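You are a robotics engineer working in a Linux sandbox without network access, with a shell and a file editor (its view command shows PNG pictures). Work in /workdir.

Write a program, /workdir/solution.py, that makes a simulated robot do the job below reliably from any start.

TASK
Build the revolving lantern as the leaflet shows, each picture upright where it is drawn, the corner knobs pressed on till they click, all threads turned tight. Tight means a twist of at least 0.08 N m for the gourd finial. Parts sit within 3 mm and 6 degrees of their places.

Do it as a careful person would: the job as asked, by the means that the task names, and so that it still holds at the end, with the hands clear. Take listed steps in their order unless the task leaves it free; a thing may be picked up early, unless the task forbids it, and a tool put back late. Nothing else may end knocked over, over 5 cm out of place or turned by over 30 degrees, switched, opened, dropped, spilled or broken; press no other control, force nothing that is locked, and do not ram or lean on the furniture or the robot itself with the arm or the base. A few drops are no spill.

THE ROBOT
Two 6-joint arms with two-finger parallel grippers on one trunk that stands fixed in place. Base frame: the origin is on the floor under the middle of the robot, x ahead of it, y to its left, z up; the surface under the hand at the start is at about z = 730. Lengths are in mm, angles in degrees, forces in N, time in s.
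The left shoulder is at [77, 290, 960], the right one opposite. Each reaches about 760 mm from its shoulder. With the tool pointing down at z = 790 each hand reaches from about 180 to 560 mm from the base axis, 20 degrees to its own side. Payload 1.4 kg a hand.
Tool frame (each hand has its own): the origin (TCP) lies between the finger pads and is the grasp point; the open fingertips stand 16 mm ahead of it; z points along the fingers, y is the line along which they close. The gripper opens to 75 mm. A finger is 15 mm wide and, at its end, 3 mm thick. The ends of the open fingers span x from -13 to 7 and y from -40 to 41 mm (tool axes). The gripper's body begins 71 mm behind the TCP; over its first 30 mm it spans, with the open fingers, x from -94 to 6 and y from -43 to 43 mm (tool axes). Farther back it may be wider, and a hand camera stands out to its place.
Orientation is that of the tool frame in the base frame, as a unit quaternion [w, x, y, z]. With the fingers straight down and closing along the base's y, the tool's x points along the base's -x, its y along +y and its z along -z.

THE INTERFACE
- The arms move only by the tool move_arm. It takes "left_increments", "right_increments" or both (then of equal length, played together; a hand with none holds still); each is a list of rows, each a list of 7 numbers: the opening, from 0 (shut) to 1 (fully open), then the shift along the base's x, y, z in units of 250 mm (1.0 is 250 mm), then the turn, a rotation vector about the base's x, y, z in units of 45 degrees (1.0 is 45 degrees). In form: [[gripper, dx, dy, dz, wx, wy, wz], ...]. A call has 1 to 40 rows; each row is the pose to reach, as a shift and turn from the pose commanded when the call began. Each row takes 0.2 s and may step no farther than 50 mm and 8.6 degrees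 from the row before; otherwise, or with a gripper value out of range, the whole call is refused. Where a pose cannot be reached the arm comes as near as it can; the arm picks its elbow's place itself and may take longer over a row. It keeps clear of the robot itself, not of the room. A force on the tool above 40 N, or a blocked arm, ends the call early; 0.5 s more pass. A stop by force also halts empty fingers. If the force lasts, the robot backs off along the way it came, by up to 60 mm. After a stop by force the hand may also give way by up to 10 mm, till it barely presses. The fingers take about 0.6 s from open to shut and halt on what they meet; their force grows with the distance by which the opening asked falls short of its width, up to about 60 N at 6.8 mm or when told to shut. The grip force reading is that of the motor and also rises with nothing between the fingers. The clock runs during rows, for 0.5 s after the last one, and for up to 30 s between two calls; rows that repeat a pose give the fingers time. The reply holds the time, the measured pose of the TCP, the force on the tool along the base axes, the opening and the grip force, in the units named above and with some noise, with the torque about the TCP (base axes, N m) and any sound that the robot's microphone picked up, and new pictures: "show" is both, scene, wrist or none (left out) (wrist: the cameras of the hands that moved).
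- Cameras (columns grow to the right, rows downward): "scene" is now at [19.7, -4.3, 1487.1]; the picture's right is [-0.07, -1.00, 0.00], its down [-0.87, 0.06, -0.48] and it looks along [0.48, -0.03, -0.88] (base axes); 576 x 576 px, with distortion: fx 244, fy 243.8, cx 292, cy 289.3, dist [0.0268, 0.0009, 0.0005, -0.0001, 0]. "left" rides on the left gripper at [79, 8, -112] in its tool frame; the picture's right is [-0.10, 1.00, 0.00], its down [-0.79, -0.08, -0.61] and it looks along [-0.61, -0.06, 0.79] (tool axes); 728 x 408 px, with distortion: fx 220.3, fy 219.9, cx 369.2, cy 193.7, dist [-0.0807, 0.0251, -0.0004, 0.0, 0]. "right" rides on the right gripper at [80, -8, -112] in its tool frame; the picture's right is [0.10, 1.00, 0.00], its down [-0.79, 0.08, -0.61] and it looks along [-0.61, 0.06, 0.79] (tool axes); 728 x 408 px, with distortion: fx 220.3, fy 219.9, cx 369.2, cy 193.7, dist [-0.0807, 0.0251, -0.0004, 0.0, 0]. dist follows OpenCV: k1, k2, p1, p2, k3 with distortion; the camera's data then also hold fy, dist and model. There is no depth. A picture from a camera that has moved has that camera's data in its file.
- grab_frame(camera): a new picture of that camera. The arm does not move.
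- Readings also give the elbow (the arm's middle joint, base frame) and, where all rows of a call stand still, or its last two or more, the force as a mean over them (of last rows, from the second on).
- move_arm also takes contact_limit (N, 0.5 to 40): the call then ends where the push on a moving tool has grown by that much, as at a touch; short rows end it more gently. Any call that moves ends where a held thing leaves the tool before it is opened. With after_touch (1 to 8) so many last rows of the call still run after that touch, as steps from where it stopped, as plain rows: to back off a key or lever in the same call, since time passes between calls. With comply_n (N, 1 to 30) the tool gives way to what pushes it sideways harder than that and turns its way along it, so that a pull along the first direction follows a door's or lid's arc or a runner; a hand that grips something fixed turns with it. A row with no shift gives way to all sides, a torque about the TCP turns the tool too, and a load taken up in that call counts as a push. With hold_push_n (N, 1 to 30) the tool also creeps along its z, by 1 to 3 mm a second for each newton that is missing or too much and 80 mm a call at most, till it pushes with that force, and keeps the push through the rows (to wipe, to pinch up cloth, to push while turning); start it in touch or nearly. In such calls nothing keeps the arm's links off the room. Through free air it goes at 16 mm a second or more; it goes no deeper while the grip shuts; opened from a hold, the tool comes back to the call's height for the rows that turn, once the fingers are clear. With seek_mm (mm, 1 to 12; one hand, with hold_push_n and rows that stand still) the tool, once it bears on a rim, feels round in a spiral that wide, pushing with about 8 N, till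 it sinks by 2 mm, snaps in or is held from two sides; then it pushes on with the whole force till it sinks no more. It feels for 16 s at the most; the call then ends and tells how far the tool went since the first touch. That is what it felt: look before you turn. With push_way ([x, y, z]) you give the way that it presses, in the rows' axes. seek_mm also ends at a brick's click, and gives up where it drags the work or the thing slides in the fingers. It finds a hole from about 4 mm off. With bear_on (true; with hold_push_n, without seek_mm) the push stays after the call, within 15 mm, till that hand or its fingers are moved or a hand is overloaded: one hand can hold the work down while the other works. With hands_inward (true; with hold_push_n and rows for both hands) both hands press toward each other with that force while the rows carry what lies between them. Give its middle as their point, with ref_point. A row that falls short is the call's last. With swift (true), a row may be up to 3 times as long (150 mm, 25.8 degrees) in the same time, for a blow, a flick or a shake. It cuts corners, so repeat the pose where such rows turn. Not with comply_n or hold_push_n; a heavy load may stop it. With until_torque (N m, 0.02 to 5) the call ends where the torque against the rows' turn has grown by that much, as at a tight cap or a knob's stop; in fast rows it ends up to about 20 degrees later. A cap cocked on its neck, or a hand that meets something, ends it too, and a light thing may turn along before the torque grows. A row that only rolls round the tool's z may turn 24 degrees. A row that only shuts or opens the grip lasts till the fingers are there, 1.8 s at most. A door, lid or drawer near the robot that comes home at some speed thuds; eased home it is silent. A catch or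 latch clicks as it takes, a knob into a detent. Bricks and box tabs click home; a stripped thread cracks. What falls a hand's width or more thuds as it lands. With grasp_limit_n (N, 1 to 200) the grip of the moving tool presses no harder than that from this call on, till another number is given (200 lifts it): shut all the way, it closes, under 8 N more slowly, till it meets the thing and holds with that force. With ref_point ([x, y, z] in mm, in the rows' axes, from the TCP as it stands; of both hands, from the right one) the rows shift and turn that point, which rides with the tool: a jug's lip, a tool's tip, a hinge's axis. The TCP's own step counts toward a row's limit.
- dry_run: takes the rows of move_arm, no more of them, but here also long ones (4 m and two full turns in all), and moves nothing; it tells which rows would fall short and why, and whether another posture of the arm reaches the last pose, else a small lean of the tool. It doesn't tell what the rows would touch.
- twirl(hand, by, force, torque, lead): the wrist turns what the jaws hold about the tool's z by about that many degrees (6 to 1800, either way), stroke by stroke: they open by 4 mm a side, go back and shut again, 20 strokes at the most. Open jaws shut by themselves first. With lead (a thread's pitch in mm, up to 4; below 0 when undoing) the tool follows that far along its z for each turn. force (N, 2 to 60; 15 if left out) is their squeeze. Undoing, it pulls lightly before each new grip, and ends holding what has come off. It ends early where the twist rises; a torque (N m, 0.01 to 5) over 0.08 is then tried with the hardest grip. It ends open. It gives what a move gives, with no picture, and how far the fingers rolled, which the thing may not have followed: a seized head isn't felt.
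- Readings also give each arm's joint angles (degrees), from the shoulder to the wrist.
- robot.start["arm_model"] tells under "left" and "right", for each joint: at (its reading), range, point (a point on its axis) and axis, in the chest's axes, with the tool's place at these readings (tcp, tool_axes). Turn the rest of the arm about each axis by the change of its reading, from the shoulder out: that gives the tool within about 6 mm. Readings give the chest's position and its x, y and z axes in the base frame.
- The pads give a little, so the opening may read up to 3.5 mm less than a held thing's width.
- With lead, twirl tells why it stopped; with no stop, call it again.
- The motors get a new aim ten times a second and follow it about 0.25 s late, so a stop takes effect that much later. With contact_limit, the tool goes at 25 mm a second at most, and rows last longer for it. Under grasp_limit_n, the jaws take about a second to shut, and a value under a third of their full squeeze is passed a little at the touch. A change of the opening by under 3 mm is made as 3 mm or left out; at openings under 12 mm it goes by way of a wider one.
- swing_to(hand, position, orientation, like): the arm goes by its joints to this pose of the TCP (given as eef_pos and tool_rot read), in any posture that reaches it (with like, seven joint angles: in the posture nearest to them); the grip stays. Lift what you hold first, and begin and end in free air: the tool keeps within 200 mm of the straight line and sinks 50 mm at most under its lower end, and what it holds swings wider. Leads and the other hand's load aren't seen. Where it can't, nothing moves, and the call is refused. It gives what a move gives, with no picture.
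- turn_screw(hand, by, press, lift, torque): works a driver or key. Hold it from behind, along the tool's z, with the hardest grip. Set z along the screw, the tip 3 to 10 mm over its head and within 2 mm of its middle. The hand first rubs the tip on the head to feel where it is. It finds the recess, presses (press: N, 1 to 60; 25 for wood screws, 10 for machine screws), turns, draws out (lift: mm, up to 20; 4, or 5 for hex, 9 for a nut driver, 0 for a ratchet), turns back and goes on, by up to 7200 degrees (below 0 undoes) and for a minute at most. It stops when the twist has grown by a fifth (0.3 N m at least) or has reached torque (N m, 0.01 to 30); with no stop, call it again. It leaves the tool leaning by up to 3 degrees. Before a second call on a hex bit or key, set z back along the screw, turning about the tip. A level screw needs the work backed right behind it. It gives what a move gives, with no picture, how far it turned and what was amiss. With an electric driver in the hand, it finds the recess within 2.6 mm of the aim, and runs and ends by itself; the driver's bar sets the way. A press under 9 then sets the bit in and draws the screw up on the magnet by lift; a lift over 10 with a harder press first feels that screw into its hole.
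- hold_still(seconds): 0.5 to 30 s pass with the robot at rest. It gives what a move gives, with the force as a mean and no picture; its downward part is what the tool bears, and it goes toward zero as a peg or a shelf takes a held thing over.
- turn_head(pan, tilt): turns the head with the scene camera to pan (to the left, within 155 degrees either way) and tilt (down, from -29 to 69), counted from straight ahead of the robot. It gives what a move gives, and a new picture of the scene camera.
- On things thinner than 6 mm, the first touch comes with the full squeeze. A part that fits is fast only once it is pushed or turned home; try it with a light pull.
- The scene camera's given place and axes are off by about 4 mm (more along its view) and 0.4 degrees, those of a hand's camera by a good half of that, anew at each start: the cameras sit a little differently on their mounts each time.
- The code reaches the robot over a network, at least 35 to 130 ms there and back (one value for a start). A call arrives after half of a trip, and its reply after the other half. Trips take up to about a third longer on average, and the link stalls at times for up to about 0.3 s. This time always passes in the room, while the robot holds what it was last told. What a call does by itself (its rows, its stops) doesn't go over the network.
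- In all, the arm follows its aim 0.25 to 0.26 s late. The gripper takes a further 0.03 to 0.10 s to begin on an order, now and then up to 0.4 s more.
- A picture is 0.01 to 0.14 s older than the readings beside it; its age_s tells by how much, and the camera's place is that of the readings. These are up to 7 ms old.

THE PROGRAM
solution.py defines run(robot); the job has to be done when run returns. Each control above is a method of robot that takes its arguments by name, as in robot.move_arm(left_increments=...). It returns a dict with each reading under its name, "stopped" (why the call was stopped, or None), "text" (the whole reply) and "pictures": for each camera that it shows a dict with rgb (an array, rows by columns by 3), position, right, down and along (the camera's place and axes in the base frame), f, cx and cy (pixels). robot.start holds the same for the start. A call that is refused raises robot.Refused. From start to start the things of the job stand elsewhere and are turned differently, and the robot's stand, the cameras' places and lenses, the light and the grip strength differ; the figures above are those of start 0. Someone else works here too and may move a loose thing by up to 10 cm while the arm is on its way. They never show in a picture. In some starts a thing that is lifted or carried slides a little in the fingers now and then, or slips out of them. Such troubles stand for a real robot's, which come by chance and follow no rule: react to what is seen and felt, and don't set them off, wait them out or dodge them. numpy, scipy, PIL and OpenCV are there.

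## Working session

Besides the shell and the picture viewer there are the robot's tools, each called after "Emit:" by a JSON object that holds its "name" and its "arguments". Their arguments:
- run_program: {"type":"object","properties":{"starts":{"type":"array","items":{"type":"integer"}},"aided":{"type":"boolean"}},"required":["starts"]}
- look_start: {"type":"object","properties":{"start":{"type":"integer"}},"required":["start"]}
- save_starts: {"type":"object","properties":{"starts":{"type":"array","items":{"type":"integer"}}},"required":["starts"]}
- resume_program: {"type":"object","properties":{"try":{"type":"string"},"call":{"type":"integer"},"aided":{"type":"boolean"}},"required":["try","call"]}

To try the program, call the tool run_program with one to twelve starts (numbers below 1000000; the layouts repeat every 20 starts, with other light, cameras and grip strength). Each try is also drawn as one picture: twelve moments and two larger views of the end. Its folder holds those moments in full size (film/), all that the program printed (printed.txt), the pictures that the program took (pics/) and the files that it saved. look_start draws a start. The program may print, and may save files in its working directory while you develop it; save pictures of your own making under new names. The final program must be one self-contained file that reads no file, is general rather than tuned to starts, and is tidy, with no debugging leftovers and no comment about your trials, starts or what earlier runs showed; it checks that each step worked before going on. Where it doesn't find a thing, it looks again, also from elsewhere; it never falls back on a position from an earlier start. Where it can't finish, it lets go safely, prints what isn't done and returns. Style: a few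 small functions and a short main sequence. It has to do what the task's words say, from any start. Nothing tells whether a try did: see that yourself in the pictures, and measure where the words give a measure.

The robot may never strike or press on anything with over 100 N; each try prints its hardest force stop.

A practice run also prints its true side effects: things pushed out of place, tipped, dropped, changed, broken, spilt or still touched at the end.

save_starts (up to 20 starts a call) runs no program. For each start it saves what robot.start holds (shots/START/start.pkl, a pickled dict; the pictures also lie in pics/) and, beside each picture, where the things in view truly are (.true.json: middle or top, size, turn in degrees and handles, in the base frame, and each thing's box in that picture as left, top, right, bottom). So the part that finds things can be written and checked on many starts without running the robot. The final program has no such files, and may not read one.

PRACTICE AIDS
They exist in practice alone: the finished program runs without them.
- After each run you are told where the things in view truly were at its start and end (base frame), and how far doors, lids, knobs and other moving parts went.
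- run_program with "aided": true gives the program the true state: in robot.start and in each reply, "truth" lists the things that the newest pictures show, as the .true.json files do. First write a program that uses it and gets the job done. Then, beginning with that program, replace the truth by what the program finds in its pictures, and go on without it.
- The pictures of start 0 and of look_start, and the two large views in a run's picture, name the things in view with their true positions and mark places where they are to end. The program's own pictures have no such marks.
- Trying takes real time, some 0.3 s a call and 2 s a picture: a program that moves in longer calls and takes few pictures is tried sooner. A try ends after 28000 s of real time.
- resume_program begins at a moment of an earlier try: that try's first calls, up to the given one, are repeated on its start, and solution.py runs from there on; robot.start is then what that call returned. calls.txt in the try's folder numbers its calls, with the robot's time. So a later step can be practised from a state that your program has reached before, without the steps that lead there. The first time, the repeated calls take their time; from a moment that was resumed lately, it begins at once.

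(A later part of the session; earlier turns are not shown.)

```bash
cd /workdir/dev/src; cat g_steps.py h_main.py
```

```text
# ---------------------------------------------------------------- taking and setting a part

FIRM, SLID = np.array([1, .6, 1, .3, 1, .3]), np.array([2, 0, 5, 0, 5, 0])


def spot(bench, arm, part, shape, shift, turn, least):
    """Looks at a part that stands before the open hand, and notes where it is."""
    kind, back = part.kind, inv(arm.tool())
    covers = [(STAND, back)] + [(other.kind.shape, back @ other.frame) for other in bench.loose
                                if other is not part and norm(other.frame[:3, 3] - part.frame[:3, 3]) < 160]
    sigmas = *shift, 1, kind.lean, kind.lean if kind.period < 180 else .2, turn if kind.period > 15 else .01
    seen, share = locate(arm, arm.photo(), shape, back @ part.frame, sigmas, covers)
    if share < least:
        raise Trouble(f'the {kind.name} is not where it was')
    part.frame = arm.tool() @ seen


def approach(bench, arm, part, seat, skip):
    """Brings the open hand before the part and looks at it closely. Returns the plan for it."""
    kind = part.kind
    for shift, turn in ((9, 20 if kind.period == 90 and kind.holder.solids else 4), (4, 4), (4, 4)):
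        usable = (plan for plan in plans(arm, part, seat, bench.things(arm, part))[:12]
                  if arm.reaches(arm.series([plan.look, plan.frame @ plan.grip]))
                  and arm.reaches(arm.series([arm.site() @ plan.seat @ at(z=rise) @ plan.grip for rise in (kind.depth + 30, 0)])))
        choice = list(itertools.islice(usable, skip + 1))
        if not choice:
            raise Trouble(f'the {kind.name} is out of reach')
        plan, arm.opening = choice[-1], kind.opening
        log('plan', round(plan.effort), 'pitch', round(np.degrees(np.arccos(-plan.grip[2, 2]))), plan.grip[:3, 3], 'yaws', round(yaw_of(plan.frame)), round(yaw_of(plan.seat)), arm.solve(plan.frame @ plan.grip)[0])
        bench.swing(arm, arm.solve(plan.look)[0])
        part.frame = plan.frame
        spot(bench, arm, part, kind.shape + kind.holder, (shift, shift), turn, .45)
        change = inv(plan.frame) @ part.frame
        if norm(change[:3, 3]) < 12 and (kind.period == 15 or abs(yaw_of(change)) < 6):
            return plan
    raise Trouble(f'the {kind.name} does not stand still')


def holds(arm, kind):
    return max(kind.width - 2.9, 1.2) < arm.width < kind.width + 1.5


def regard(bench, arm, part, near=True):
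    """Looks at the part in the hand, which may have slid, and if near, at the lantern, also by the lookout.

    Tells whether the part was seen from two sides.
    """
    kind, picture, other, back = part.kind, arm.photo(), bench.lookout, inv(arm.lens())
    if not holds(arm, kind):
        raise Trouble(f'the {kind.name} is not in the hand as it should be')

    def slid(errors):
        return back @ part.taken @ at(z=kind.pinch) @ pose(*errors[SLIP].reshape(2, 3)) @ at(z=-kind.pinch)

    def note():
        part.held = arm.lens() @ slid(arm.errors)
        arm.load = [(kind.shape, part.held)]

    arm.forget(SLIP, 0, FIRM)
    covers = seen_from(back, hand(arm.width)) + [(bench.lantern, inv(arm.eye()) @ arm.site())]
    if arm.learn(picture, kind.front or kind.shape, slid, covers, SLIP, 0 * FIRM, SLID) or not arm.load:
        note()
    found, twice = near and arm.sight(picture, bench.lantern, arm.load, drift=.7), False
    if near and other:
        picture = other.photo()
        if other.sight(picture, bench.lantern, seen_from(bench.relay(arm), arm.bodies()), drift=.7):
            lantern = inv(other.eye()) @ other.site()
            covers = seen_from(inv(other.lens()), hand(other.width) + seen_from(bench.relay(arm), arm.bodies()[:-1]))
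            found = True
            twice = arm.learn(picture, kind.shape, lambda errors: lantern @ inv(arm.site(errors)) @ arm.eye(errors) @ slid(errors),
                              covers + [(bench.lantern, lantern)], SLIP, FIRM * (1, 0, 1, 0, .7, 0), .7 * SLID)
    if twice:
        note()
        part.taken = part.held
    if near and not found:
        raise Lost('the lantern is not where it was')
    return twice


def take(bench, arm, part, grip):
    """Looks at the part once more from just above, grips it and lifts it off its place."""
    kind = part.kind
    arm.settle(part.frame @ grip @ at(z=-np.clip(kind.shape.cloud[:, 2].max() - kind.pinch + 10, 14, 36)), 5)
    spot(bench, arm, part, kind.front or kind.shape + kind.holder, (.5 if kind.front else 2, 2), 1, .2 if kind.front else .35)
    goal = part.frame @ grip
    arm.settle(goal)
    width = arm.grip(0, grasp_limit_n=kind.squeeze)
    log('gripped', kind.name, width, arm.reply[arm.side + '_gripper_force'], (inv(goal) @ arm.tool())[:3, 3])
    arm.clicked = False
    if not holds(arm, kind):
        raise Trouble(f'the fingers missed the {kind.name}')
    held = inv(arm.tool()) @ part.frame
    if kind.period > 15:
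        held = at(*PINCH) @ pose(turn=turn_of(inv(held @ grip)) * (1, 0, 1)) @ at(*-np.array(PINCH)) @ held
    part.held = part.taken = at(y=-carry(held, carry(grip, PINCH))[1]) @ held
    arm.move(at(z=25) @ goal, 6)
    regard(bench, arm, part, near=False)


def insert(bench, arm, part, seat, skip):
    """Sets the held part into its seat, as far as it goes without force.

    It is lowered only a little past the rim at first. If it rests there, it is looked at, lifted and aimed afresh.
    """
    kind, nudge, bias, rests = part.kind, np.zeros(3), np.zeros(3), 0
    tip = (0, 0, kind.skirt)

    def goal(shift):
        return at(*shift + nudge - bias) @ arm.site() @ seat @ inv(part.held)

    def place():
        return carry(arm.tool() @ part.held, tip) + bias - carry(arm.site() @ seat, tip)

    def lower(shift, afresh, free=False):
        if afresh:
            arm.stoop(goal(shift), carry(part.held, tip), free=free)
        else:
            arm.move(goal(shift), 6, free=False)
        log('lower', shift, 'lag', place() - shift, turn_of(arm.tool() @ part.held @ inv(arm.site() @ seat)), arm.reply[arm.side + '_ft_force'])
        return place() - shift

    up = np.array([0, 0, 1.])
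    over = up * (kind.depth + kind.skirt + 30)
    bench.post_lookout(arm, [goal(over), goal(up * (kind.depth + 5)), goal(0 * up)], skip)
    bench.swing(arm, arm.solve(goal(over))[0])
    regard(bench, arm, part)
    log('over', place())
    if kind.skirt:
        arm.move(goal(up * (kind.depth + 30)), 8)
    for _ in range(3):
        lag = lower(up * (kind.depth + 5), True, True)
        regard(bench, arm, part)
        log('hover', place())
        if norm(lag) < 3 and norm(place()[:2]) < 4:
            break
    for turn in range(14):
        aside = carry(at(yaw=137.5 * turn), (.8 * np.sqrt(max(turn - 1, 0)), 0, 0))
        for stage, height in enumerate(np.unique(np.maximum(kind.depth - np.array([6, 13, 999]), kind.proud - 3))[::-1]):
            lag = lower(aside + up * height, stage == 0)
            if lag[2] > 3.2:
                break
            if stage and height > 50:
                regard(bench, arm, part)
                log('entered', place())
                if norm(place()[:2]) > 3.5:
                    break
        twice = regard(bench, arm, part)
        log('END', twice, place(), turn_of(arm.tool() @ part.held @ inv(arm.site() @ seat)))
        if place()[2] < kind.proud + min((kind.depth - kind.proud) / 2, 5) and norm(place()[:2]) < 5:
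            return
        log('STUCK')
        if place()[2] < kind.depth - 5:
            arm.move(goal(up * (kind.depth + 5)), 6)
        else:
            sight = carry(arm.tool() @ part.held, tip) - arm.eye()[:3, 3]
            rests += 1
            bias = (bias + sight / sight[2] * np.clip(kind.depth - place()[2], -3, 3) / min(rests, 2)) * (not twice)
            nudge[:2] -= lag[:2].clip(-3, 3) * .5
    raise Trouble(f'the {kind.name} does not go into its seat')


def withdraw(arm, opening, rise=60.):
    """Opens the fingers and draws them off upward."""
    arm.load = []
    arm.grip(max(opening, arm.opening))
    if arm.tool()[2, 3] < 980:
        arm.move(at(z=rise) @ arm.tool(), 8)


def let_go(arm, part):
    arm.follow([arm.read], free=False)
    withdraw(arm, part.kind.width + 12, 30)
    part.held = None


def put_back(bench, arm, part):
    """Returns the held part to the place it came from."""
    goal = part.frame @ inv(part.held)
    bench.swing(arm, arm.solve(at(z=30) @ goal)[0])
    arm.stoop(at(z=-2) @ goal, part.held[:3, 3], free=False)
    let_go(arm, part)


def press_home(bench, arm, part, seat):
    """Presses the held knob down, harder each time, until it clicks."""
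    arm.grip(0, grasp_limit_n=60)
    for force in (11, 15, 19, 23, 27, 31):
        with contextlib.suppress(Trouble):
            arm.press(part.held[:3, 3], (force - 5, force - 2, force))
        log('press', force, (inv(arm.site() @ seat) @ arm.tool() @ part.held)[:3, 3], arm.reply[arm.side + '_ft_force'])
        if arm.clicked:
            break
    arm.press(part.held[:3, 3], (force * .5, 0))
    if not arm.clicked:
        raise Trouble('the knob did not click')


def screw_home(bench, arm, part, seat):
    """Turns the finial down, stroke by stroke, until the twist stays well over what is asked."""
    kind, twists, rise = part.kind, [], part.kind.proud

    def roll():
        return wrap(yaw_of(arm.tool() @ DOWN) - arm.heading(arm.site()[:3, 3]))

    def goal(turn=0.):
        return at(*(arm.site() @ seat)[:3, 3], yaw_of(arm.tool() @ part.held) + turn) @ at(z=rise) @ inv(part.held)

    def swivel(turn, force=0.):
        path = arm.series([goal(share) for share in np.linspace(0, turn, int(abs(turn) / 6) + 2)[1:]], arm.read)
        arm.follow([arm.loaded(angles, force) for angles in path], free=not force, still=2)

    for stroke in range(20):
        for _ in range(12):
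            if roll() < -80:
                break
            rising = len(twists) > 6 and max(twists[-2:]) > np.median(twists) + .07
            swivel(max(-15 if rising else -60, -92 - roll()), 3 if stroke else 5)
            twists.append(arm.reply[arm.side + '_ft_torque'][2])
            log('twist', round(roll()), twists[-1], arm.width, (inv(arm.site() @ seat) @ arm.tool() @ part.held)[:3, 3], arm.reply[arm.side + '_ft_force'])
            if len(twists) > 9 and sum(twist > np.median(twists) + .095 for twist in twists[-5:]) >= 3:
                return
        arm.follow([arm.read], free=False)
        arm.grip(kind.width + 14)
        part.held = inv(aim((-2, 0, kind.pinch), 0))
        swivel(90 - roll())
        picture = arm.photo()
        arm.sight(picture, bench.lantern, [(kind.shape, part.held)], drift=2)
        seen, share = locate(arm, picture, kind.shape, inv(arm.tool()) @ goal() @ part.held, (.4, .4, 1.5, .1, .1, .01))
        rise = np.clip((inv(arm.site() @ seat) @ arm.tool() @ seen)[2, 3], 0, kind.proud)
        log('finial', round(rise, 1), seen[:3, 3] - part.held[:3, 3])
        if norm((seen - part.held)[:2, 3]) > 1.5 or abs((seen - part.held)[2, 3]) > 3:
            arm.stoop(goal(), PINCH, rise=16)
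        if abs(arm.grip(0, grasp_limit_n=22) - kind.width) > 2.5:
            raise Trouble('the finial is off its stud')
    raise Trouble('the finial does not get tight')


def seated(bench, arm, part, seat):
    """Looks with both hands whether the part that was let go stands in its seat."""
    misses, shape = [], part.kind.shape
    arm.move(arm.tool() @ at(z=-50))
    for viewer in filter(None, (bench.lookout, arm)):
        picture = viewer.photo()
        covers = [] if viewer is arm else seen_from(bench.relay(arm), arm.bodies())
        viewer.sight(picture, bench.lantern, covers + [(shape, inv(viewer.tool()) @ viewer.site() @ seat)], drift=1)
        site = inv(viewer.tool()) @ viewer.site()
        seen, share = locate(viewer, picture, shape, site @ seat, (1, 1, 3, 1, 1, 1), covers + [(bench.lantern, site)])
        miss = inv(site @ seat) @ seen
        log('inspect', viewer.side, part.kind.name, round(share, 2), miss[:3, 3], turn_of(miss))
        if share > .45:
            misses.append(max(miss[2, 3], norm(turn_of(miss)[:2])))
    return bool(misses) and np.mean(misses) < 4.5


def release(bench, arm, part, seat, lenient):
    """Lets the part go and checks it; if it has not settled in its seat, grips it again."""
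    tool, held = arm.tool(), part.held
    let_go(arm, part)
    if not part.kind.proud and not seated(bench, arm, part, seat) and not lenient:
        arm.grip(part.kind.opening)
        arm.move(tool @ at(z=-28))
        arm.settle(tool)
        arm.grip(0, grasp_limit_n=part.kind.squeeze)
        part.held, arm.load = held, [(part.kind.shape, held)]
        raise Trouble(f'the {part.kind.name} has not settled in its seat')


# ---------------------------------------------------------------- the base

FAR_VIEWS = ((0, 15, 190, 0), (45, 15, 160, 10), (-50, 15, 160, -10))
NEAR_VIEWS = ((-10, 25, 140, 0), (60, 0, 80, 10), (-75, 0, 100, -10))


def handy_site(picture, base):
    """A free place on the table where both arms reach the lantern well."""
    picture.free[:] = 1
    picture.claim(Shape([(block(90, 90, -24, 0), None)]), base)
    points = grid(TABLE)
    pixels = picture.pixels(carry(inv(picture.eye), points))
    hues = np.diff(np.log(cv2.blur(picture.colours(pixels), (3, 3)) + 10))
    under = look_up(picture.free, pixels) < .5
    around = ~under & (norm(points[..., :2] - base[:2, 3]) < 125)
    bare = under | (norm(hues - np.median(hues[around], 0)) < .09)
    room = 5 * cv2.distanceTransform(cv2.medianBlur(bare.astype('u1'), 3), cv2.DIST_L2, 5)
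    cost = norm(points[..., :2] - HANDY) + 10 * np.maximum(100 - room, 0)
    return points.reshape(-1, 3)[cost.argmin(), :2]


def shift_base(bench, arm, place):
    """Lifts the base by the bridge between its wells, takes it to a place, and turns it as far as the arm can."""
    site, options = arm.site(), []
    yaw = yaw_of(site)
    for side, pitch, whole, share in itertools.product((0, 180), (0, 15, -15, 30), (-yaw, np.copysign(360, yaw) - yaw), (1, .7, .4, 0)):
        grip, turn = aim((0, 0, -1), side, pitch), whole * share
        stops = [at(*site[:2, 3], DECK, yaw), at(*site[:2, 3], DECK + 22, yaw)]
        stops += [at(*place, DECK + 22, yaw + step) for step in np.linspace(0, turn, 6)] + [at(*place, DECK, yaw + turn)]
        if abs(turn) < 230:
            cost = effort(arm, [stop @ grip for stop in stops], np.zeros((1, 3)), 30, 15) + abs(pitch) / 3 + abs(turn) / 20
            options.append((cost + (share < 1) * (60 + abs(wrap(yaw + turn)) / 4), grip, stops))
    for cost, grip, stops in sorted(options, key=lambda option: option[0])[:8]:
        if arm.reaches(arm.series([stop @ grip for stop in stops])):
            break
    log('shift', round(cost), 'pitch', round(np.degrees(np.arccos(-grip[2, 2]))), round(yaw), '->', round(yaw_of(stops[-1])), place)
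    arm.opening = 50
    bench.swing(arm, arm.solve(at(z=60) @ site @ grip)[0])
    if not arm.sight(arm.photo(), BASE, drift=1):
        raise Trouble('the base is not where it was')
    arm.settle(arm.site() @ grip @ at(z=-16), 4)
    if not arm.sight(arm.photo(), BASE, drift=1):
        raise Trouble('the base is not where it was')
    arm.settle(arm.site() @ grip)
    width = arm.grip(0, grasp_limit_n=40)
    log('base width', width)
    if abs(width - 26.5) < 2.5:
        path = []
        for before, after in zip(stops, stops[1:]):
            count = int(max(norm((after - before)[:3, 3]) / (4 if after[2, 3] != before[2, 3] else 15), abs(yaw_of(inv(before) @ after)) / 6)) + 1
            for share in np.arange(1, count + 1) / count:
                path.append(at(*(before + (after - before) * share)[:3, 3], yaw_of(before) + yaw_of(inv(before) @ after) * share) @ grip)
        arm.follow(arm.series(path, arm.read), free=False)
        log('carried', arm.width, (inv(stops[-1]) @ arm.tool() @ inv(grip))[:3, 3], arm.reply[arm.side + '_ft_force'])
        arm.expect(arm.tool() @ inv(grip), 3, 3)
    withdraw(arm, 48, 80)
    if not arm.sight(arm.photo(), BASE):
        raise Trouble('the base is not where it was put')


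def set_base(bench):
    """Puts the base where both arms reach it, its plate to the far side, and lets both learn their errors on it."""
    left, right = bench.arms
    for _ in range(4):
        try:
            place = handy_site(bench.find_base(), right.site())
            bench.learn(right, FAR_VIEWS)
            for _ in range(4):
                if norm(right.site()[:2, 3] - place) > 20 or abs(yaw_of(right.site())) > 6:
                    shift_base(bench, right, place)
            bench.learn(right, NEAR_VIEWS)
            left.expect(right.site(), 4, 1)
            bench.learn(left, FAR_VIEWS + NEAR_VIEWS)
            return
        except Trouble as trouble:
            log('TROUBLE', trouble)
            withdraw(right, 48)
    raise Trouble('the base cannot be put in place')


# ---------------------------------------------------------------- the job

STEPS = [*(('candle', at(*well, -12)) for well in WELLS), ('spindle', at(z=-12)), ('drum', at(z=34)), ('wheel', at(z=98)),
         *(('post', at(x, y, -12)) for y in (-60, 60) for x in (60, -60)),
         ('moon panel', at(-60, 0, 0, 90)), ('carp panel', at(0, 60)), ('star panel', at(60, 0, 0, 90)), ('lotus panel', at(0, -60)),
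         ('roof', at(z=126)), *(('knob', at(x, y, 134)) for y in (60, -60) for x in (-60, 60)), ('finial', at(z=148))]
FASTEN = {'knob': press_home, 'finial': screw_home}


def get_clear(part, seat):
    """After a hitch, lifts the hand that was at work, with the part if it still has it."""
    arm, kind = part.arm, part.kind
    if part.held is not None and holds(arm, kind):
        height = (inv(arm.site() @ seat) @ arm.tool() @ part.held)[2, 3]
        arm.load = [(kind.shape, part.held)]
        arm.move(at(z=max(kind.depth + kind.skirt + 25 - height, 10)) @ arm.tool(), 8)
    else:
        part.held = None
        withdraw(arm, kind.opening)


def recover(bench, part, steps, hitch, attempt):
    """Gets clear and looks afresh where things are."""
    if part:
        get_clear(part, steps[0][1])
    if isinstance(hitch, Lost) and bench.lantern is BASE:
        if part.held is not None:
            put_back(bench, part.arm, part)
        set_base(bench)
    elif isinstance(hitch, Lost):
        bench.find_lantern()
    if not part or part.held is None:
        bench.survey([name for name, _ in steps], 25 * (attempt % 3 - 1))


def choose(bench, name):
    """The nearest loose part with that name, with the arm on its side."""
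    part = min((part for part in bench.loose if part.kind.name == name), key=lambda part: part.frame[0, 3], default=None)
    if not part:
        raise Trouble(f'no {name} is to be seen')
    part.arm = bench.nearest(part.frame[:3, 3])
    if bench.lookout is not part.arm.mate:
        bench.park(part.arm)
    return part


def install(bench, steps):
    """Does the first of the steps, trying again after a hitch."""
    (name, seat), part, hitch = steps[0], None, None
    log('=====', name)
    for attempt in range(7):
        try:
            if hitch:
                recover(bench, part, steps, hitch, attempt)
            if not part or part.held is None:
                part = choose(bench, name)
                plan = approach(bench, part.arm, part, seat, attempt // 2)
                take(bench, part.arm, part, plan.grip)
            insert(bench, part.arm, part, plan.seat, attempt // 2)
            if name in FASTEN:
                FASTEN[name](bench, part.arm, part, plan.seat)
            release(bench, part.arm, part, plan.seat, attempt > 2)
            bench.loose.remove(part)
            bench.lantern += part.kind.shape.moved(plan.seat, part.kind.traced)
            return
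        except (Trouble, bench.robot.Refused) as trouble:
            log('TROUBLE', trouble)
            hitch = trouble
    if part:
        get_clear(part, seat)
        if part.held is not None:
            put_back(bench, part.arm, part)
    raise Trouble(f'the {name} cannot be fitted ({hitch})')


def run(robot):
    bench, steps = Bench(robot), list(STEPS)
    try:
        set_base(bench)
        bench.survey([name for name, _ in steps])
        while steps:
            install(bench, steps)
            steps.pop(0)
    except (Trouble, robot.Refused) as trouble:
        print(f'Stopped: {trouble}. Not fitted: {", ".join(name for name, _ in steps)}.')
    with contextlib.suppress(Trouble, robot.Refused):
        bench.park()
```

```bash
cd /workdir/dev; cat devhook.py xtruth.py; cat sm.sh lg.sh
```

```text
# ================= development hooks =================
import os as _os, threading as _th, pickle as _pk, traceback as _tb, time as _time
np.set_printoptions(precision=2, suppress=True, linewidth=220)
_LOG = open('log.txt', 'w')
_N = [0, 0.]
def log(*a):
    print(f'[{_N[0]}|{_N[1]:.0f}]', *a, file=_LOG, flush=True)
def _bark():
    log('WATCHDOG'); _os._exit(3)
_t = _th.Timer(WATCH, _bark); _t.daemon = True; _t.start()
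_find = find; _FITS = []; _FF = open('fits.pkl', 'wb')
def _name(shape):
    return next((n for n, v in globals().items() if v is shape), None) or next((f'FINGERS[{i}]' for i in (0, 1) if FINGERS[i] is shape), shape)
def find(picture, shape, place, spread, covers=(), **k):
    out = _find(picture, shape, place, spread, covers, **k)
    f0 = place(np.zeros(len(spread))); J = np.array([np.r_[(c := inv(f0) @ place(s))[:3, 3], turn_of(c)] for s in .1 * np.eye(len(spread))]) / .1
    nm = _name(shape)
    _FITS.append(dict(call=_N[0], eye=picture.eye, shape=nm if isinstance(nm, str) else 'LANTERN' if len(shape.solids) > 5 else 'PART', solids=[(p.corners, t and t.__name__) for p, t in shape.solids], marks=[(l, t.__name__) for l, t in shape.marks], prior=f0, post=place(out[0]), spread=J.T @ spread @ J, cov=J.T @ out[1] @ J, share=out[2],
                      covers=[(_name(c) if isinstance(_name(c), str) else [p.corners for p in c.pieces], f) for c, f in covers]))
    _pk.dump(_FITS[-1], _FF); _FF.flush()
    return out
_TRUTH = []
class _Robot:
    def __init__(s, r): s._r = r; s.start = r.start; s.Refused = r.Refused
    def __getattr__(s, n):
        f = getattr(s._r, n)
        def call(*a, **k):
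            r = f(*a, **k); _N[0] += 1; _N[1] = r.get('t', _N[1])
            if r.get('truth') and r.get('pictures'): _TRUTH.append((_N[0], _N[1], r['truth'])); _pk.dump(_TRUTH, open('truth.pkl', 'wb'))
            extra = [l for l in r.get('text', '').split('\n') if l and not any(l.startswith(p) for p in ('t:', 'left_', 'right_', 'chest', 'head pan', 'left joints', 'right joints')) and n != 'grab_frame']
            if n == 'dry_run' and 'short' not in r['text']: extra = []
            if extra: log('   TEXT', n, ' | '.join(extra)[:400])
            return r
        return call
_identify = identify
def identify(pictures, spots, names):
    _pk.dump(dict(pics=[(p.rgb.round().clip(0, 255).astype('u1'), p.focal, p.middle, p.dist, p.eye, p.free > .5) for p in pictures], spots=spots, names=names, truth=_TRUTH[-len(pictures):]), open(f'view{_N[0]}.pkl', 'wb'))
    return _identify(pictures, spots, names)
_install = install
def install(bench, steps):
    keep = lambda o, skip: {k: v for k, v in vars(o).items() if k not in skip}
    _pk.dump(dict(call=_N[0], left=len(steps), arms=[keep(a, ('robot', 'load', 'reply', 'mate', 'camera')) for a in bench.arms], cast=bench.cast, lookout=bench.lookout and bench.arms.index(bench.lookout), lenses=[keep(a.camera, ('rgb', 'free', 'levels')) for a in bench.arms],
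                  loose=[(p.kind.name, p.frame) for p in bench.loose], first=globals().get('_FIRST'), bare=bench.lantern is BASE,
                  solids=[(p.corners, t and t.__name__) for p, t in bench.lantern.solids], marks=[(l, t.__name__) for l, t in bench.lantern.marks]), open(f'state{_N[0]}.pkl', 'wb'))
    _install(bench, steps)
def _restore(robot):
    import base64, zlib
    st = _pk.loads(zlib.decompress(base64.b64decode(STATE))); bench = object.__new__(Bench); bench.robot, bench.cast, bench.arms = robot, st['cast'], []; _N[0] = st['call']
    for d in st['arms']:
        a = object.__new__(Arm); vars(a).update(d); a.robot, a.load, a.reply = robot, [], robot.start; bench.arms.append(a)
    bench.arms[0].mate, bench.arms[1].mate = bench.arms[::-1]
    for a, d in zip(bench.arms, st['lenses']): a.camera = object.__new__(Picture); vars(a.camera).update(d)
    bench.lookout = None if st['lookout'] is None else bench.arms[st['lookout']]; bench.loose = [Part(KINDS[n], f) for n, f in st['loose']]
    bench.lantern = BASE if st['bare'] else Shape([(Piece(c), t and globals()[t]) for c, t in st['solids']], [(l, globals()[t]) for l, t in st['marks']])
    if st['first'] and '_FIRST' in globals(): _FIRST.extend(st['first'])
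    return bench, list(STEPS[-st['left']:])
_run = run
def run(robot):
    t0 = _time.time()
    try:
        _run(_Robot(robot))
    except Exception:
        log(_tb.format_exc()); print(_tb.format_exc().split(chr(10))[-2][-90:])
    log('real', _time.time() - t0, 'cpu', _time.process_time())


NAMES = {'tin candle': 'candle', 'lantern spindle': 'spindle', 'paper shadow drum': 'drum', 'foil vane wheel': 'wheel', 'bamboo post': 'post',
         'lantern roof': 'roof', 'corner knob': 'knob', 'gourd finial': 'finial', 'red star panel': 'star panel', 'yellow carp panel': 'carp panel',
         'blue moon panel': 'moon panel', 'green lotus panel': 'lotus panel'}
def identify(pictures, spots, names):
    import sys; bench = sys._getframe(2).f_locals['self']
    seen, rng = [], np.random.default_rng(1)
    for call, t, truth in _TRUTH[::-1][:len(pictures)]:
        for t in truth:
            if t['name'] in NAMES and norm(t['centre'][:2] - bench.arms[1].site()[:2, 3]) > 100 and not any(n == t['name'] and norm(np.subtract(c, t['centre'])) < 15 for n, c, _ in seen):
                seen.append((t['name'], t['centre'], at(*(t['centre'][:2] + rng.normal(0, 3, 2)), t['foot_top_z'][0], t['yaw'] + rng.normal(0, 3))))
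    parts = [Part(KINDS[NAMES[n]], f) for n, c, f in seen]
    log('identified', len(parts), 'of', len(names), 'missing', [n for n in set(names) if sum(p.kind.name == n for p in parts) < names.count(n)])
    if not _FIRST:
        _FIRST.extend([('knob', at(0, -58) @ p.frame) for p in parts if p.kind.name == 'post'] + [('finial', at(0, -63) @ p.frame) for p in parts if p.kind.name == 'spindle'])
    for name in ('knob', 'finial'):
        for n, f in sorted(_FIRST, key=lambda e: -e[1][0, 3]):
            if n == name and sum(p.kind.name == name for p in parts) < names.count(name) and not any(p.kind.name == name and norm(p.frame[:2, 3] - f[:2, 3]) < 25 for p in parts):
                parts.append(Part(KINDS[name], f))
    return parts
_FIRST = []
#!/bin/bash
# sm.sh run : one line a start
for d in $(ls -d /workdir/runs/$1_start* | sort -V); do echo "== ${d##*start}: $(tail -1 $d/log.txt | cut -c1-40)"; grep "=====\|TROUBLE\|STUCK\|Error" $d/log.txt | sed 's/===== //; s/.*STUCK.*/S/; s/ panel//; s/TROUBLE the/!/; s/is not where it was/lost/; s/\[\([0-9]*\)|\([0-9]*\)\] /\1:/' | cut -c1-60| tr '\n' ' '; echo; done
#!/bin/bash
# lg.sh run start [grep -v pattern]
sed 's/\(learn [a-z]* [a-z]* [0-9.]* \[[^]]*\]\).*/\1/' /workdir/runs/$1_start$2/log.txt | grep -v "joints allow\|^ \|^$\|Traceback" | grep -v "${3:-zzzz}" | sed 's/  */ /g; s/\[ /[/g' | cut -c1-${W:-170}
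```

```bash
cd /workdir/dev; W=200 ./lg.sh 038 9 "stops so far: .$" | awk -F'[[|]' '$2>=920' | head -170
```

```text
[920|1868] ===== finial
[920|1868] swing left 10 14 0 20
[923|1874] plan 9 pitch 10 [-1.59 0. 18.21] yaws -29 30 [-37.44 41.58 102.18 29. 89.54 -11.06]
[923|1874] swing right 22 39 0 12
[925|1879] locate 0.9 [11.39 -1.23 0.19 -0.02 -0.02 -0. ]
[926|1883] stoop [0.88 3.43 1.43 -5.67 2.07 1.09] [0.25 0.21 -0.25 0.3 -0.08 0.07] [0.07 0.97 0.35 -0.41 0.67 0.34] [-37.53 38.25 98.95 35.64 89.53 -11.15]
[926|1883] settle [-0.96 -1.77 0.43]
[927|1883] locate 0.84 [0.66 0.14 0.49 -0.01 0. -0. ]
[928|1886] stoop [1.09 5.01 -1.54 -2.8 2.6 1.22] [0.26 0.29 0.27 -0.29 0.25 0.39] [0.16 1.04 -1.19 -0.31 0.64 0.37] [-37.05 43.64 98.67 30.63 89.75 -10.91]
[928|1886] settle [0.58 -2.16 2.79]
[929|1890] stoop [1.09 5.01 -1.54 -2.8 2.6 1.22] [0.13 0.11 0.55 -0.77 -0.04 -0.11] [0.25 1.14 -1.09 -0.41 0.73 0.52] [-37.05 43.64 98.56 30.63 89.75 -10.91]
[929|1890] settle [0.19 -1.25 2.64]
[930|1894] stoop [1.09 5.01 -1.54 -2.8 2.6 1.22] [0.05 0.77 -0.74 0.01 -0.25 -0.01] [0.3 1.18 -0.8 -0.91 0.72 0.48] [-37.05 43.64 98.57 30.63 89.75 -10.91]
[930|1894] settle [-2.48 0.52 2.58]
[931|1897] stoop [1.09 5.01 -1.54 -2.8 2.6 1.22] [-0.05 0.05 0.59 -0.65 -0.25 -0.01] [0.31 1.68 -1.27 -0.9 0.63 0.48] [-37.05 43.64 98.57 30.63 89.75 -10.91]
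[931|1897] settle [0.97 -1.24 2.4 ]
[932|1899] gripped finial 22.9 19.8 [-2.58 -0.97 -2.02]
[934|1902] learn right slip 0.66 [-0.4 0.81 0.57 -0.07 0.29 0. ]
[934|1902] learn right slip 0.84 [-2.77 0.56 3.2 -0.01 -1.93 -0. ]
[935|1902] swing left 22 80 0 16
[936|1908] lookout 0.07 23 False [-37.99 238.29 130.94]
[936|1908] swing right 12 16 880 24
[938|1915] learn right slip 0.65 [-0.36 0.19 0.22 -0.03 0.23 -0. ]
[938|1915] learn right slip 0.64 [-2.63 0.53 2.97 -0.05 -0.96 -0. ]
[938|1915] learn right site 0.82 [352.21 -60.91 -0.22]
[939|1915] learn left site 0.74 [352. -64.56 -0.76]
[939|1915] learn right slip 0.21 [-3.73 0.14 2.58 -0.01 -0.06 -0. ]
[939|1915] learn right slip 0.53 [-5.49 0.15 7.13 -0.02 -2.41 -0.01]
[939|1915] over [0.52 2.87 33.99]
[940|1922] stoop [-1.15 1.14 4.74 -5.28 -2.67 -1.19] [-0.05 -0.36 -0.12 0.9 -0.12 -0.15] [-0.26 1.63 0.28 -1.33 -0.64 -0.65] [39. 25.04 82.36 63.27 92.58 6.07]
[940|1922] lower [0. 0. 13.] lag [2.55 2.15 -2.82] [0.2 -0.39 -0.12] [-0.7, 1.1, 2.1]
[941|1922] learn right slip 0.72 [-0.37 0.37 0.37 -0.02 0.34 0. ]
[941|1922] learn right slip 0.65 [-1.34 0.5 1.25 -0.02 2.65 0. ]
[941|1922] learn right site 0.83 [351.99 -60.55 -0.19]
[942|1922] learn left site 0.75 [352.38 -64.63 -0.75]
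[942|1922] learn right slip 0.31 [-2.86 0.31 1.86 -0.02 -0.01 0. ]
[942|1922] learn right slip 0.73 [-5.26 0.3 6.5 -0.01 -5.13 0. ]
[942|1922] hover [-0.37 -0.72 15.54]
[943|1930] stoop [-1.01 1.04 4.87 -5.27 -2.53 -1.3 ] [-0.11 -0.3 -0.11 0.62 -0.1 -0.09] [-0.28 1.49 0.24 -0.71 -0.68 -0.7 ] [38.29 31.94 73.88 70.28 91.4 5.61]
[943|1930] lower [0. 0. 13.] lag [1.24 1.67 -2.67] [0.06 -0.22 0.02] [0.4, 0.0, 2.1]
[944|1930] learn right slip 0.63 [-0.41 -0.13 -0.38 0.06 -0.14 -0. ]
[944|1930] learn right slip 0.69 [-0.44 -0.38 -0.33 0.06 0.31 -0. ]
[944|1930] learn right site 0.86 [352.11 -60.27 -0.17]
[945|1930] learn left site 0.75 [352.84 -64.81 -0.72]
[945|1930] learn right slip 0.55 [-0.42 -0.13 -0.1 0.06 0.26 -0. ]
[945|1930] learn right slip 0.75 [-0.56 -0.12 -0.07 0.05 1.64 -0. ]
[945|1930] hover [0.71 0.99 10.4 ]
[946|1938] stoop [-1.03 1.09 4.79 -5.26 -2.57 -1.25] [0.06 -0.31 0.28 -0.14 -0.01 0.2 ] [-0.31 1.39 0.21 -0.35 -0.72 -0.73] [38.44 30.42 76.09 68.05 91.7 5.69]
[946|1938] lower [0. 0. 13.] lag [0.72 -0.25 -0.81] [-0.14 0.12 0.13] [-1.2, 0.1, 1.9]
[947|1938] learn right slip 0.62 [0.27 -0.17 -0.26 0.03 -0.29 -0. ]
[947|1938] learn right slip 0.67 [0.53 -0.33 -0.41 0.02 -1.37 -0. ]
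[947|1938] learn right site 0.86 [352.15 -60.36 -0.18]
[948|1938] learn left site 0.75 [353.13 -64.74 -0.75]
[948|1938] learn right slip 0.75 [0.01 -0.18 0.22 0.03 -0.01 0. ]
[948|1938] learn right slip 0.77 [-0.12 -0.17 0.22 0.02 0.79 -0. ]
[948|1938] hover [1.05 -0.19 12.39]
[949|1945] stoop [-1.03 1.33 4.43 -5.14 -2.57 -1.24] [-0.2 0.45 0.69 -1.09 -0.34 -0.18] [-0.29 1.28 0.3 -0.4 -0.72 -0.66] [38.46 30.6 78.14 65.88 91.68 5.71]
[949|1945] lower [0. 0. 3.] lag [-1.14 -0.39 6.02] [-0.22 -0.24 -0.02] [0.3, 0.2, 6.7]
[950|1945] learn right slip 0.64 [-0.01 -0.03 -0.22 0.06 -0.18 0. ]
[950|1945] learn right slip 0.64 [0.5 0.22 -0.9 0.02 0.8 -0. ]
[950|1945] learn right site 0.86 [352.88 -59.71 -0.23]
[951|1945] learn left site 0.72 [353.02 -64.47 -0.92]
[951|1945] learn right slip 0.91 [1.79 0.02 -2.49 0.04 -0.18 0. ]
[951|1945] END True [0.31 -0.05 6.55] [-0.1 -0.55 0.02]
[952|1952] twist -69 0.07 22.6 [-0.43 -1.66 2.61] [3.3, 1.9, 4.0]
[953|1954] twist -92 0.04 22.6 [-0.94 -2.51 2.47] [5.1, 3.3, 3.6]
[958|1966] learn right site 0.87 [350.8 -60.07 -0.19]
[958|1966] locate 0.63 [0.02 0.02 0.2 -0. -0. -0. ]
[958|1966] finial 6.0 [-1.64 1.71 -0.2 ]
[959|1970] stoop [-0.96 1.07 1.71 -2.11 -2.13 -0.96] [-0.11 -0.07 -0.09 0.2 0.03 0.02] [-0.3 1.3 0.12 -0.1 -0.61 -0.8 ] [46.04 25.59 84.6 70.67 90.33 -85.88]
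[961|1975] twist 30 0.08 24.1 [-1.04 -0.05 4.01] [-4.6, -2.3, 0.6]
[962|1978] twist -30 0.07 24.1 [0.28 -0.17 3.55] [5.6, 4.0, 3.0]
[963|1982] twist -90 0.06 24.1 [-0.8 -2.12 2.74] [4.2, 4.4, 2.3]
[968|1993] learn right site 0.89 [350.35 -60.57 -0.68]
[968|1993] locate 0.78 [0.03 -0.03 0.41 0. -0. 0. ]
[968|1993] finial 6.0 [-1.36 0.74 -0.2 ]
[969|1996] stoop [-0.97 1.08 1.71 -2.11 -2.13 -0.96] [0. -0.27 -0.12 0.03 -0.1 0.17] [-0.34 1.28 0.09 -0.02 -0.6 -0.82] [46.04 25.36 84.93 70.59 90.32 -86.34]
[971|2001] twist 30 0.06 24.1 [-1.15 -0.65 2.93] [-4.6, -3.9, 1.0]
[972|2004] twist -29 0.03 24.1 [1.35 0.36 1.89] [6.0, 3.6, 2.4]
[973|2008] twist -89 0.04 24.1 [-0.02 -0.82 1.67] [4.4, 3.8, 2.0]
[978|2019] learn right site 0.88 [350.37 -60.38 -0.75]
[978|2019] locate 0.69 [0.05 -0.13 -0.12 0. -0. 0. ]
[978|2019] finial 5.9 [-1.71 -0.22 0.2 ]
[979|2023] stoop [-0.97 1.08 1.71 -2.11 -2.13 -0.96] [0.08 0.07 0.12 -0.09 0.09 0.44] [-0.35 1.18 0.09 -0.02 -0.63 -0.79] [46.05 25.43 84.89 70.57 90.47 -86.26]
[981|2028] twist 31 0.08 24.1 [-1. -0.81 5.58] [-4.9, -3.7, 3.0]
[982|2032] twist -29 0.08 24.1 [0.39 -1.03 4.73] [4.2, 2.3, 3.5]
[983|2035] twist -89 0.06 24.1 [0.51 -0.86 4.16] [4.2, 3.5, 2.5]
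[988|2046] learn right site 0.9 [350.3 -60.74 -0.66]
[988|2046] locate 0.7 [-0.06 -0.14 -0.72 0. -0. 0. ]
[988|2046] finial 5.2 [-3.49 -0.47 1.52]
[989|2049] stoop [-0.97 1.09 1.7 -2.1 -2.13 -0.96] [-0.07 -0.15 -0.19 -0.12 -0.03 -0.2 ] [-0.31 1.22 0.05 -0.05 -0.6 -0.57] [46.01 25.41 85.07 70.43 90.33 -86.11]
[991|2054] twist 30 0.07 24.1 [-1.61 0.34 2.25] [-5.7, -3.8, 0.1]
[992|2058] twist -30 0.1 24.1 [-0.02 -0.41 1.28] [5.7, 3.6, 2.1]
[993|2061] twist -90 0.06 24.1 [-0.13 -1.33 0.59] [3.5, 2.8, 1.1]
[998|2072] learn right site 0.89 [350.1 -60.46 -0.59]
[998|2072] locate 0.66 [-0.13 -0.06 -0.88 -0. -0. 0. ]
[998|2072] finial 4.3 [-2.52 -1.29 1.19]
[999|2075] stoop [-0.97 1.09 1.69 -2.1 -2.13 -0.96] [-0.19 0.01 0.34 -0.21 -0.15 -0.3 ] [-0.33 1.19 -0.24 0.02 -0.61 -0.67] [46.06 25.42 85.21 70.27 90.38 -86.1 ]
[1001|2080] twist 30 0.08 24.1 [0.11 -0.11 3.49] [-2.6, -1.8, 3.7]
[1002|2084] twist -30 0.1 24.1 [1.48 -1.79 2.46] [4.2, 3.7, 3.5]
[1003|2087] twist -89 0.06 24.1 [0.02 -2.84 2.11] [4.8, 2.2, 3.1]
[1008|2098] learn right site 0.9 [350.48 -61.06 -0.61]
[1008|2098] locate 0.69 [-0.02 -0.05 -0.19 0. -0. 0. ]
[1008|2098] finial 4.1 [-0.79 0.73 -0.46]
[1010|2104] twist 30 0.09 24.1 [-0.81 -0.17 2.71] [-5.5, -3.3, 1.5]
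[1011|2107] twist -29 0.09 24.1 [0.35 -1.02 1.95] [4.0, 3.9, 2.2]
[1012|2110] twist -89 0.08 24.1 [-0.26 -1.42 1.45] [4.5, 4.5, 2.8]
[1017|2121] learn right site 0.9 [350.67 -61.05 -0.83]
[1017|2121] locate 0.67 [0. -0.11 -0.28 0. -0. 0. ]
[1017|2121] finial 3.8 [-1.26 0.35 0.55]
[1019|2127] twist 30 0.08 24.1 [-1.13 -0.13 3.68] [-4.0, -4.4, 2.2]
[1020|2130] twist -29 0.08 24.1 [-0.41 -1.25 2.68] [3.7, 3.0, 2.6]
[1021|2133] twist -89 0.11 24.1 [-0.43 -1.76 2.12] [4.3, 4.4, 4.2]
[1026|2144] learn right site 0.9 [350.83 -61. -0.87]
[1026|2144] locate 0.75 [-0.02 -0.14 -0.59 -0. -0. 0. ]
[1026|2144] finial 3.2 [-2.87 0.58 0.85]
[1027|2148] stoop [-0.97 1.11 1.67 -2.09 -2.13 -0.96] [0.02 -0.15 0.02 -0.22 -0.11 0.19] [-0.4 1.18 -0.04 0.12 -0.5 -0.82] [45.93 25.46 85.43 70.01 90.31 -86.5 ]
[1029|2153] twist 31 0.06 24.1 [-2.03 -0.33 1.33] [-3.9, -2.6, 0.8]
[1030|2156] twist -29 0.07 24.1 [-0.13 -0.76 0.2 ] [3.3, 2.8, 2.7]
[1031|2159] twist -89 0.08 24.1 [-0.39 -0.94 -0.2 ] [4.8, 3.9, 2.1]
[1036|2170] learn right site 0.91 [350.72 -61.24 -0.44]
[1036|2170] locate 0.74 [-0.11 -0.12 -0.8 -0. -0. 0. ]
[1036|2170] finial 2.4 [-3.1 0.18 0.37]
[1037|2174] stoop [-0.96 1.12 1.65 -2.09 -2.13 -0.96] [0.02 -0.05 0.04 -0.03 -0.11 0.27] [-0.39 1.11 0.15 -0.14 -0.54 -0.74] [45.91 25.5 85.56 69.88 90.39 -86.13]
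[1039|2179] twist 30 0.07 24.1 [-0.75 -0.51 1.66] [-4.2, -2.7, 2.4]
[1040|2182] twist -29 0.09 24.1 [-0.16 -0.8 0.57] [5.6, 3.4, 3.7]
[1041|2186] twist -89 0.08 24.1 [0.1 -0.98 0.12] [4.0, 2.3, 2.2]
[1046|2197] learn right site 0.91 [350.49 -61.03 -0.62]
[1046|2197] locate 0.75 [-0.01 -0.02 -0.34 -0. -0.01 0. ]
[1046|2197] finial 2.1 [-4.02 0.58 1.39]
[1047|2200] stoop [-0.97 1.12 1.65 -2.09 -2.13 -0.96] [-0.01 0.09 0.13 -0.24 -0.1 -0.14] [-0.38 1.1 0.17 -0.13 -0.6 -0.56] [45.96 25.47 85.7 69.77 90.5 -86.34]
[1049|2205] twist 30 0.1 23.7 [-1.29 -0.85 2.16] [-4.1, -2.5, 2.9]
[1050|2208] twist -30 0.09 23.7 [0.55 -0.69 1.16] [5.8, 4.2, 5.0]
[1051|2212] twist -89 0.09 23.7 [-0.18 -0.94 0.66] [5.3, 3.4, 3.2]
[1056|2223] learn right site 0.87 [351.2 -60.75 -0.23]
[1056|2223] locate 0.71 [-0.04 -0.18 -0.68 0. -0. 0. ]
[1056|2223] finial 1.4 [-1.07 -0.43 1.27]
[1058|2230] twist 30 0.05 23.7 [-1.94 -0.03 1.78] [-5.0, -3.5, 3.0]
[1059|2233] twist -29 0.05 23.7 [-1.43 -1.2 1.03] [4.6, 4.9, 4.9]
[1060|2236] twist -89 0.03 23.7 [-0.35 -0.68 0.59] [3.5, 3.7, 3.1]
[1065|2247] learn right site 0.89 [350.44 -60.84 -0.55]
[1065|2247] locate 0.72 [-0.02 -0.05 -0.12 -0. -0. 0. ]
[1065|2247] finial 1.3 [-2.97 0.29 -0.66]
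[1066|2251] stoop [-0.97 1.13 1.64 -2.09 -2.13 -0.96] [-0.01 -0.24 0.62 -0.38 0.03 -0.35] [-0.39 1.14 0.09 -0.07 -0.64 -0.63] [45.98 25.48 85.83 69.63 90.52 -86.44]
[1068|2256] twist 30 0.07 23.7 [-0.35 -0.53 0.74] [-5.0, -3.5, 1.7]
[1069|2259] twist -29 0.21 23.7 [0.2 -0.49 -0.08] [4.9, 3.6, 4.9]
[1070|2261] twist -42 0.28 24.1 [-0.33 -1.04 -0.37] [4.5, 4.5, 4.0]
[1071|2262] twist -56 0.29 24.1 [-0.52 -0.39 -0.84] [3.5, 1.9, 2.3]
[1074|2268] swing left 22 83 0 16
[1075|2273] swing right 7 9 990 22
[1076|2278] real 2772.9237921237946 cpu 473.234520318
```

```bash
cd /workdir/dev; W=220 ./lg.sh 038 0 "stops so far: .$" | awk -F'[[|]' '$2>=642' | head -90
```

```text
[642|1325] ===== finial
[642|1325] swing left 10 12 0 20
[645|1332] plan 8 pitch 10 [-1.59 0. 18.21] yaws -1 30 [-42.31 23.35 132.34 15.23 84.38 -39.96]
[645|1332] swing right 22 35 0 14
[647|1336] locate 0.8 [-7.13 0.16 -0.31 -0.01 -0.05 -0. ]
[648|1340] stoop [-1.12 5.39 1.14 -6.43 -3.01 -1.23] [-0.15 -0.35 0.03 -0.08 -0.26 -0.14] [-0.45 1.01 0.53 -0.43 -0.63 -0.64] [-44.19 15.17 132.83 22.93 83.96 -41.74]
[648|1340] settle [-0.93 0.89 -1.37]
[649|1340] locate 0.9 [-0.3 -0.17 -0.32 -0. -0.04 0. ]
[650|1344] stoop [1.36 5.45 1.37 -7.97 1.26 1.2 ] [0.03 -0.08 -0.08 0.08 0.14 -0.06] [0.31 0.89 0.54 -0.46 0.67 0.56] [-43.43 22.61 133.79 14.56 84.04 -40.98]
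[650|1344] settle [-0.22 0.64 -0.59]
[651|1346] gripped finial 24.2 16.2 [0.52 0.77 0.51]
[653|1348] learn right slip 0.91 [0.61 -0.05 -0.04 -0.01 -0.4 -0. ]
[654|1348] swing left 22 59 0 17
[655|1355] lookout 0.05 29 False [25.82 192.66 127.97]
[655|1355] swing right 22 23 894 27
[657|1363] learn right slip 0.72 [0.22 0.06 0.02 -0.03 -0.59 0. ]
[657|1363] learn right slip 0.74 [-0.33 0.09 0.8 -0.03 -2.29 -0. ]
[657|1363] learn right site 0.86 [355.92 -57.07 0.49]
[658|1363] learn left site 0.84 [357.46 -59. 0.57]
[658|1363] learn right slip 0.78 [-2.48 0.02 0.64 -0.03 -0.51 0. ]
[658|1363] learn right slip 0.88 [-2.51 0.03 0.8 -0.03 1.26 0. ]
[658|1363] over [-2.85 -2.98 41.03]
[659|1370] stoop [1.03 1.15 4.73 -5.3 2.43 1.08] [0.26 0.12 0.33 -0.31 0.37 0.08] [0.28 0.91 0.53 -0.45 0.62 0.44] [39.97 23.45 85.01 59.17 92.46 9.98]
[659|1370] lower [0. 0. 13.] lag [0.62 -0.24 2.21] [0.36 0.12 -0.11] [0.8, 0.1, 3.2]
[660|1370] learn right slip 0.54 [1.53 0.13 0.74 -0.02 -0.4 0. ]
[660|1370] learn right slip 0.69 [0.97 0.1 1.78 -0.03 -5.78 0. ]
[660|1370] learn right site 0.81 [355.56 -56.99 0.43]
[661|1370] learn left site 0.83 [357.6 -58.93 0.6 ]
[661|1370] learn right slip 0.6 [1.66 0.17 0.05 -0.04 -5.37 0. ]
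[661|1370] learn right slip 0.6 [1.64 0.13 -0.04 -0.03 -5.35 0. ]
[661|1370] hover [3.21 1.12 14.74]
[662|1377] stoop [0.97 1.17 4.62 -5.25 2.31 1.24] [0.04 0.11 0.47 -0.35 0.14 0.16] [0.37 0.95 0.65 -0.56 0.76 0.47] [39.61 28.54 79.96 64.42 91.51 9.87]
[662|1377] lower [0. 0. 3.] lag [0.57 0.53 2.72] [0.23 -0.1 0.13] [0.5, -0.3, 4.5]
[663|1377] learn right slip 0.52 [0.3 0.18 -0.48 -0.03 -0.58 -0. ]
[663|1377] learn right slip 0.62 [1.03 -0.01 -1.08 0. -2.04 -0. ]
[663|1377] learn right site 0.81 [355.66 -56.86 0.44]
[664|1377] learn left site 0.75 [357.88 -58.55 0.92]
[664|1377] learn right slip 0.63 [-0.01 0.17 -0.58 -0.03 -0.89 -0. ]
[664|1377] learn right slip 0.69 [-0.49 0.17 0.67 -0.03 -0.9 -0. ]
[664|1377] END True [0.25 0.81 5.41] [0.72 -0.85 0.13]
[665|1384] twist -68 0.08 24.2 [-0.01 -0.62 4.03] [4.0, 3.7, 5.7]
[666|1385] twist -92 0.11 24.2 [-0.38 -1.18 4.06] [3.9, 3.8, 5.9]
[671|1397] learn right site 0.9 [355.07 -56.47 0.34]
[671|1397] locate 0.67 [0.09 -0.18 0.13 0. -0. -0. ]
[671|1397] finial 6.0 [-2.63 0.1 -2.79]
[672|1400] stoop [1.1 1.11 2.5 -3.17 2.45 2.1 ] [0.07 0.03 0.09 0.07 -0.04 0.14] [0.36 0.92 0.75 -0.61 0.77 0.48] [47.06 24.96 84.77 68.85 90.76 -81.59]
[674|1406] twist 30 0.07 24.2 [-0.91 -0.14 5.58] [-4.8, -4.6, 1.3]
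[675|1409] twist -29 0.06 24.2 [-0.1 -0.48 4.92] [5.3, 4.1, 5.4]
[676|1412] twist -89 0.06 24.2 [-0.31 -1.13 4.68] [4.2, 4.9, 3.5]
[681|1423] learn right site 0.89 [354.72 -56.26 -0.05]
[681|1423] locate 0.66 [0.01 0.01 -0.36 0. -0. 0. ]
[681|1423] finial 5.6 [-1.72 0.32 -0.53]
[682|1427] stoop [1.1 1.12 2.49 -3.16 2.45 2.1 ] [0.11 0.02 0.06 0.07 0.1 0.24] [0.37 0.92 0.77 -0.56 0.77 0.54] [47.11 24.93 84.93 68.76 90.83 -81.78]
[684|1430] TEXT move_arm right hand out of reach, approached as far as the arm can: row 5 (row 5: the arm would meet the other arm; short by 0.0 mm and 5.0 degrees)
[684|1430] TROUBLE right arm stopped: out of reach
[687|1434] swing left 7 9 0 6
[689|1439] lookout 0.09 22 False [-40.96 239.01 131.19]
[689|1439] swing right 21 22 0 14
[691|1443] learn right slip 0.53 [0.11 -0.26 -0.79 0.04 -0.76 0. ]
[691|1443] learn right slip 0.78 [1.02 -0.26 -0.44 0. -8.06 0. ]
[691|1443] learn right site 0.09 [356.66 -56.97 -0.04]
[692|1443] learn left site 0.16 [357.9 -58.93 -0.65]
[692|1443] TROUBLE the lantern is not where it was
[693|1448] swing left 22 82 0 16
[694|1453] swing right 22 39 0 19
[696|1458] lantern 0.06890897589926552 0.002586364093378845 [402.88 -157.55]
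[697|1458] swing left 22 54 0 21
[699|1465] learn left site 0.05 [382.99 -170.43 1.53]
[700|1465] swing left 22 44 0 15
[702|1471] learn left site 0.06 [407. -178.48 4.02]
[703|1471] swing left 22 49 0 11
[705|1476] learn left site 0.06 [374.29 -54.44 4.64]
[706|1476] swing left 22 61 0 7
[708|1480] learn left site 0.04 [363.23 -85.07 4.02]
[708|1480] TROUBLE the lantern is not to be found
[709|1483] swing left 22 61 0 21
[711|1489] lantern 0.06853368753737044 0.0037936781145697773 [405.88 -157.55]
[712|1489] swing left 22 54 0 21
[714|1495] learn left site 0.06 [389.29 -170.86 -4.19]
[715|1495] swing left 22 44 0 16
[717|1501] learn left site 0.06 [406.66 -147.84 4.54]
[718|1501] swing left 22 54 0 12
[720|1507] learn left site 0.05 [373.03 -65.11 11.33]
[721|1507] swing left 22 61 0 7
[723|1511] learn left site 0.03 [362.99 -84.7 5.71]
[723|1511] TROUBLE the lantern is not to be found
[724|1514] swing left 22 61 0 21
[726|1520] lantern 0.06864583153975842 0.002125631108866606 [405.88 -157.55]
[727|1520] swing left 22 54 0 21
[729|1526] learn left site 0.06 [389.24 -169.97 -3.23]
```

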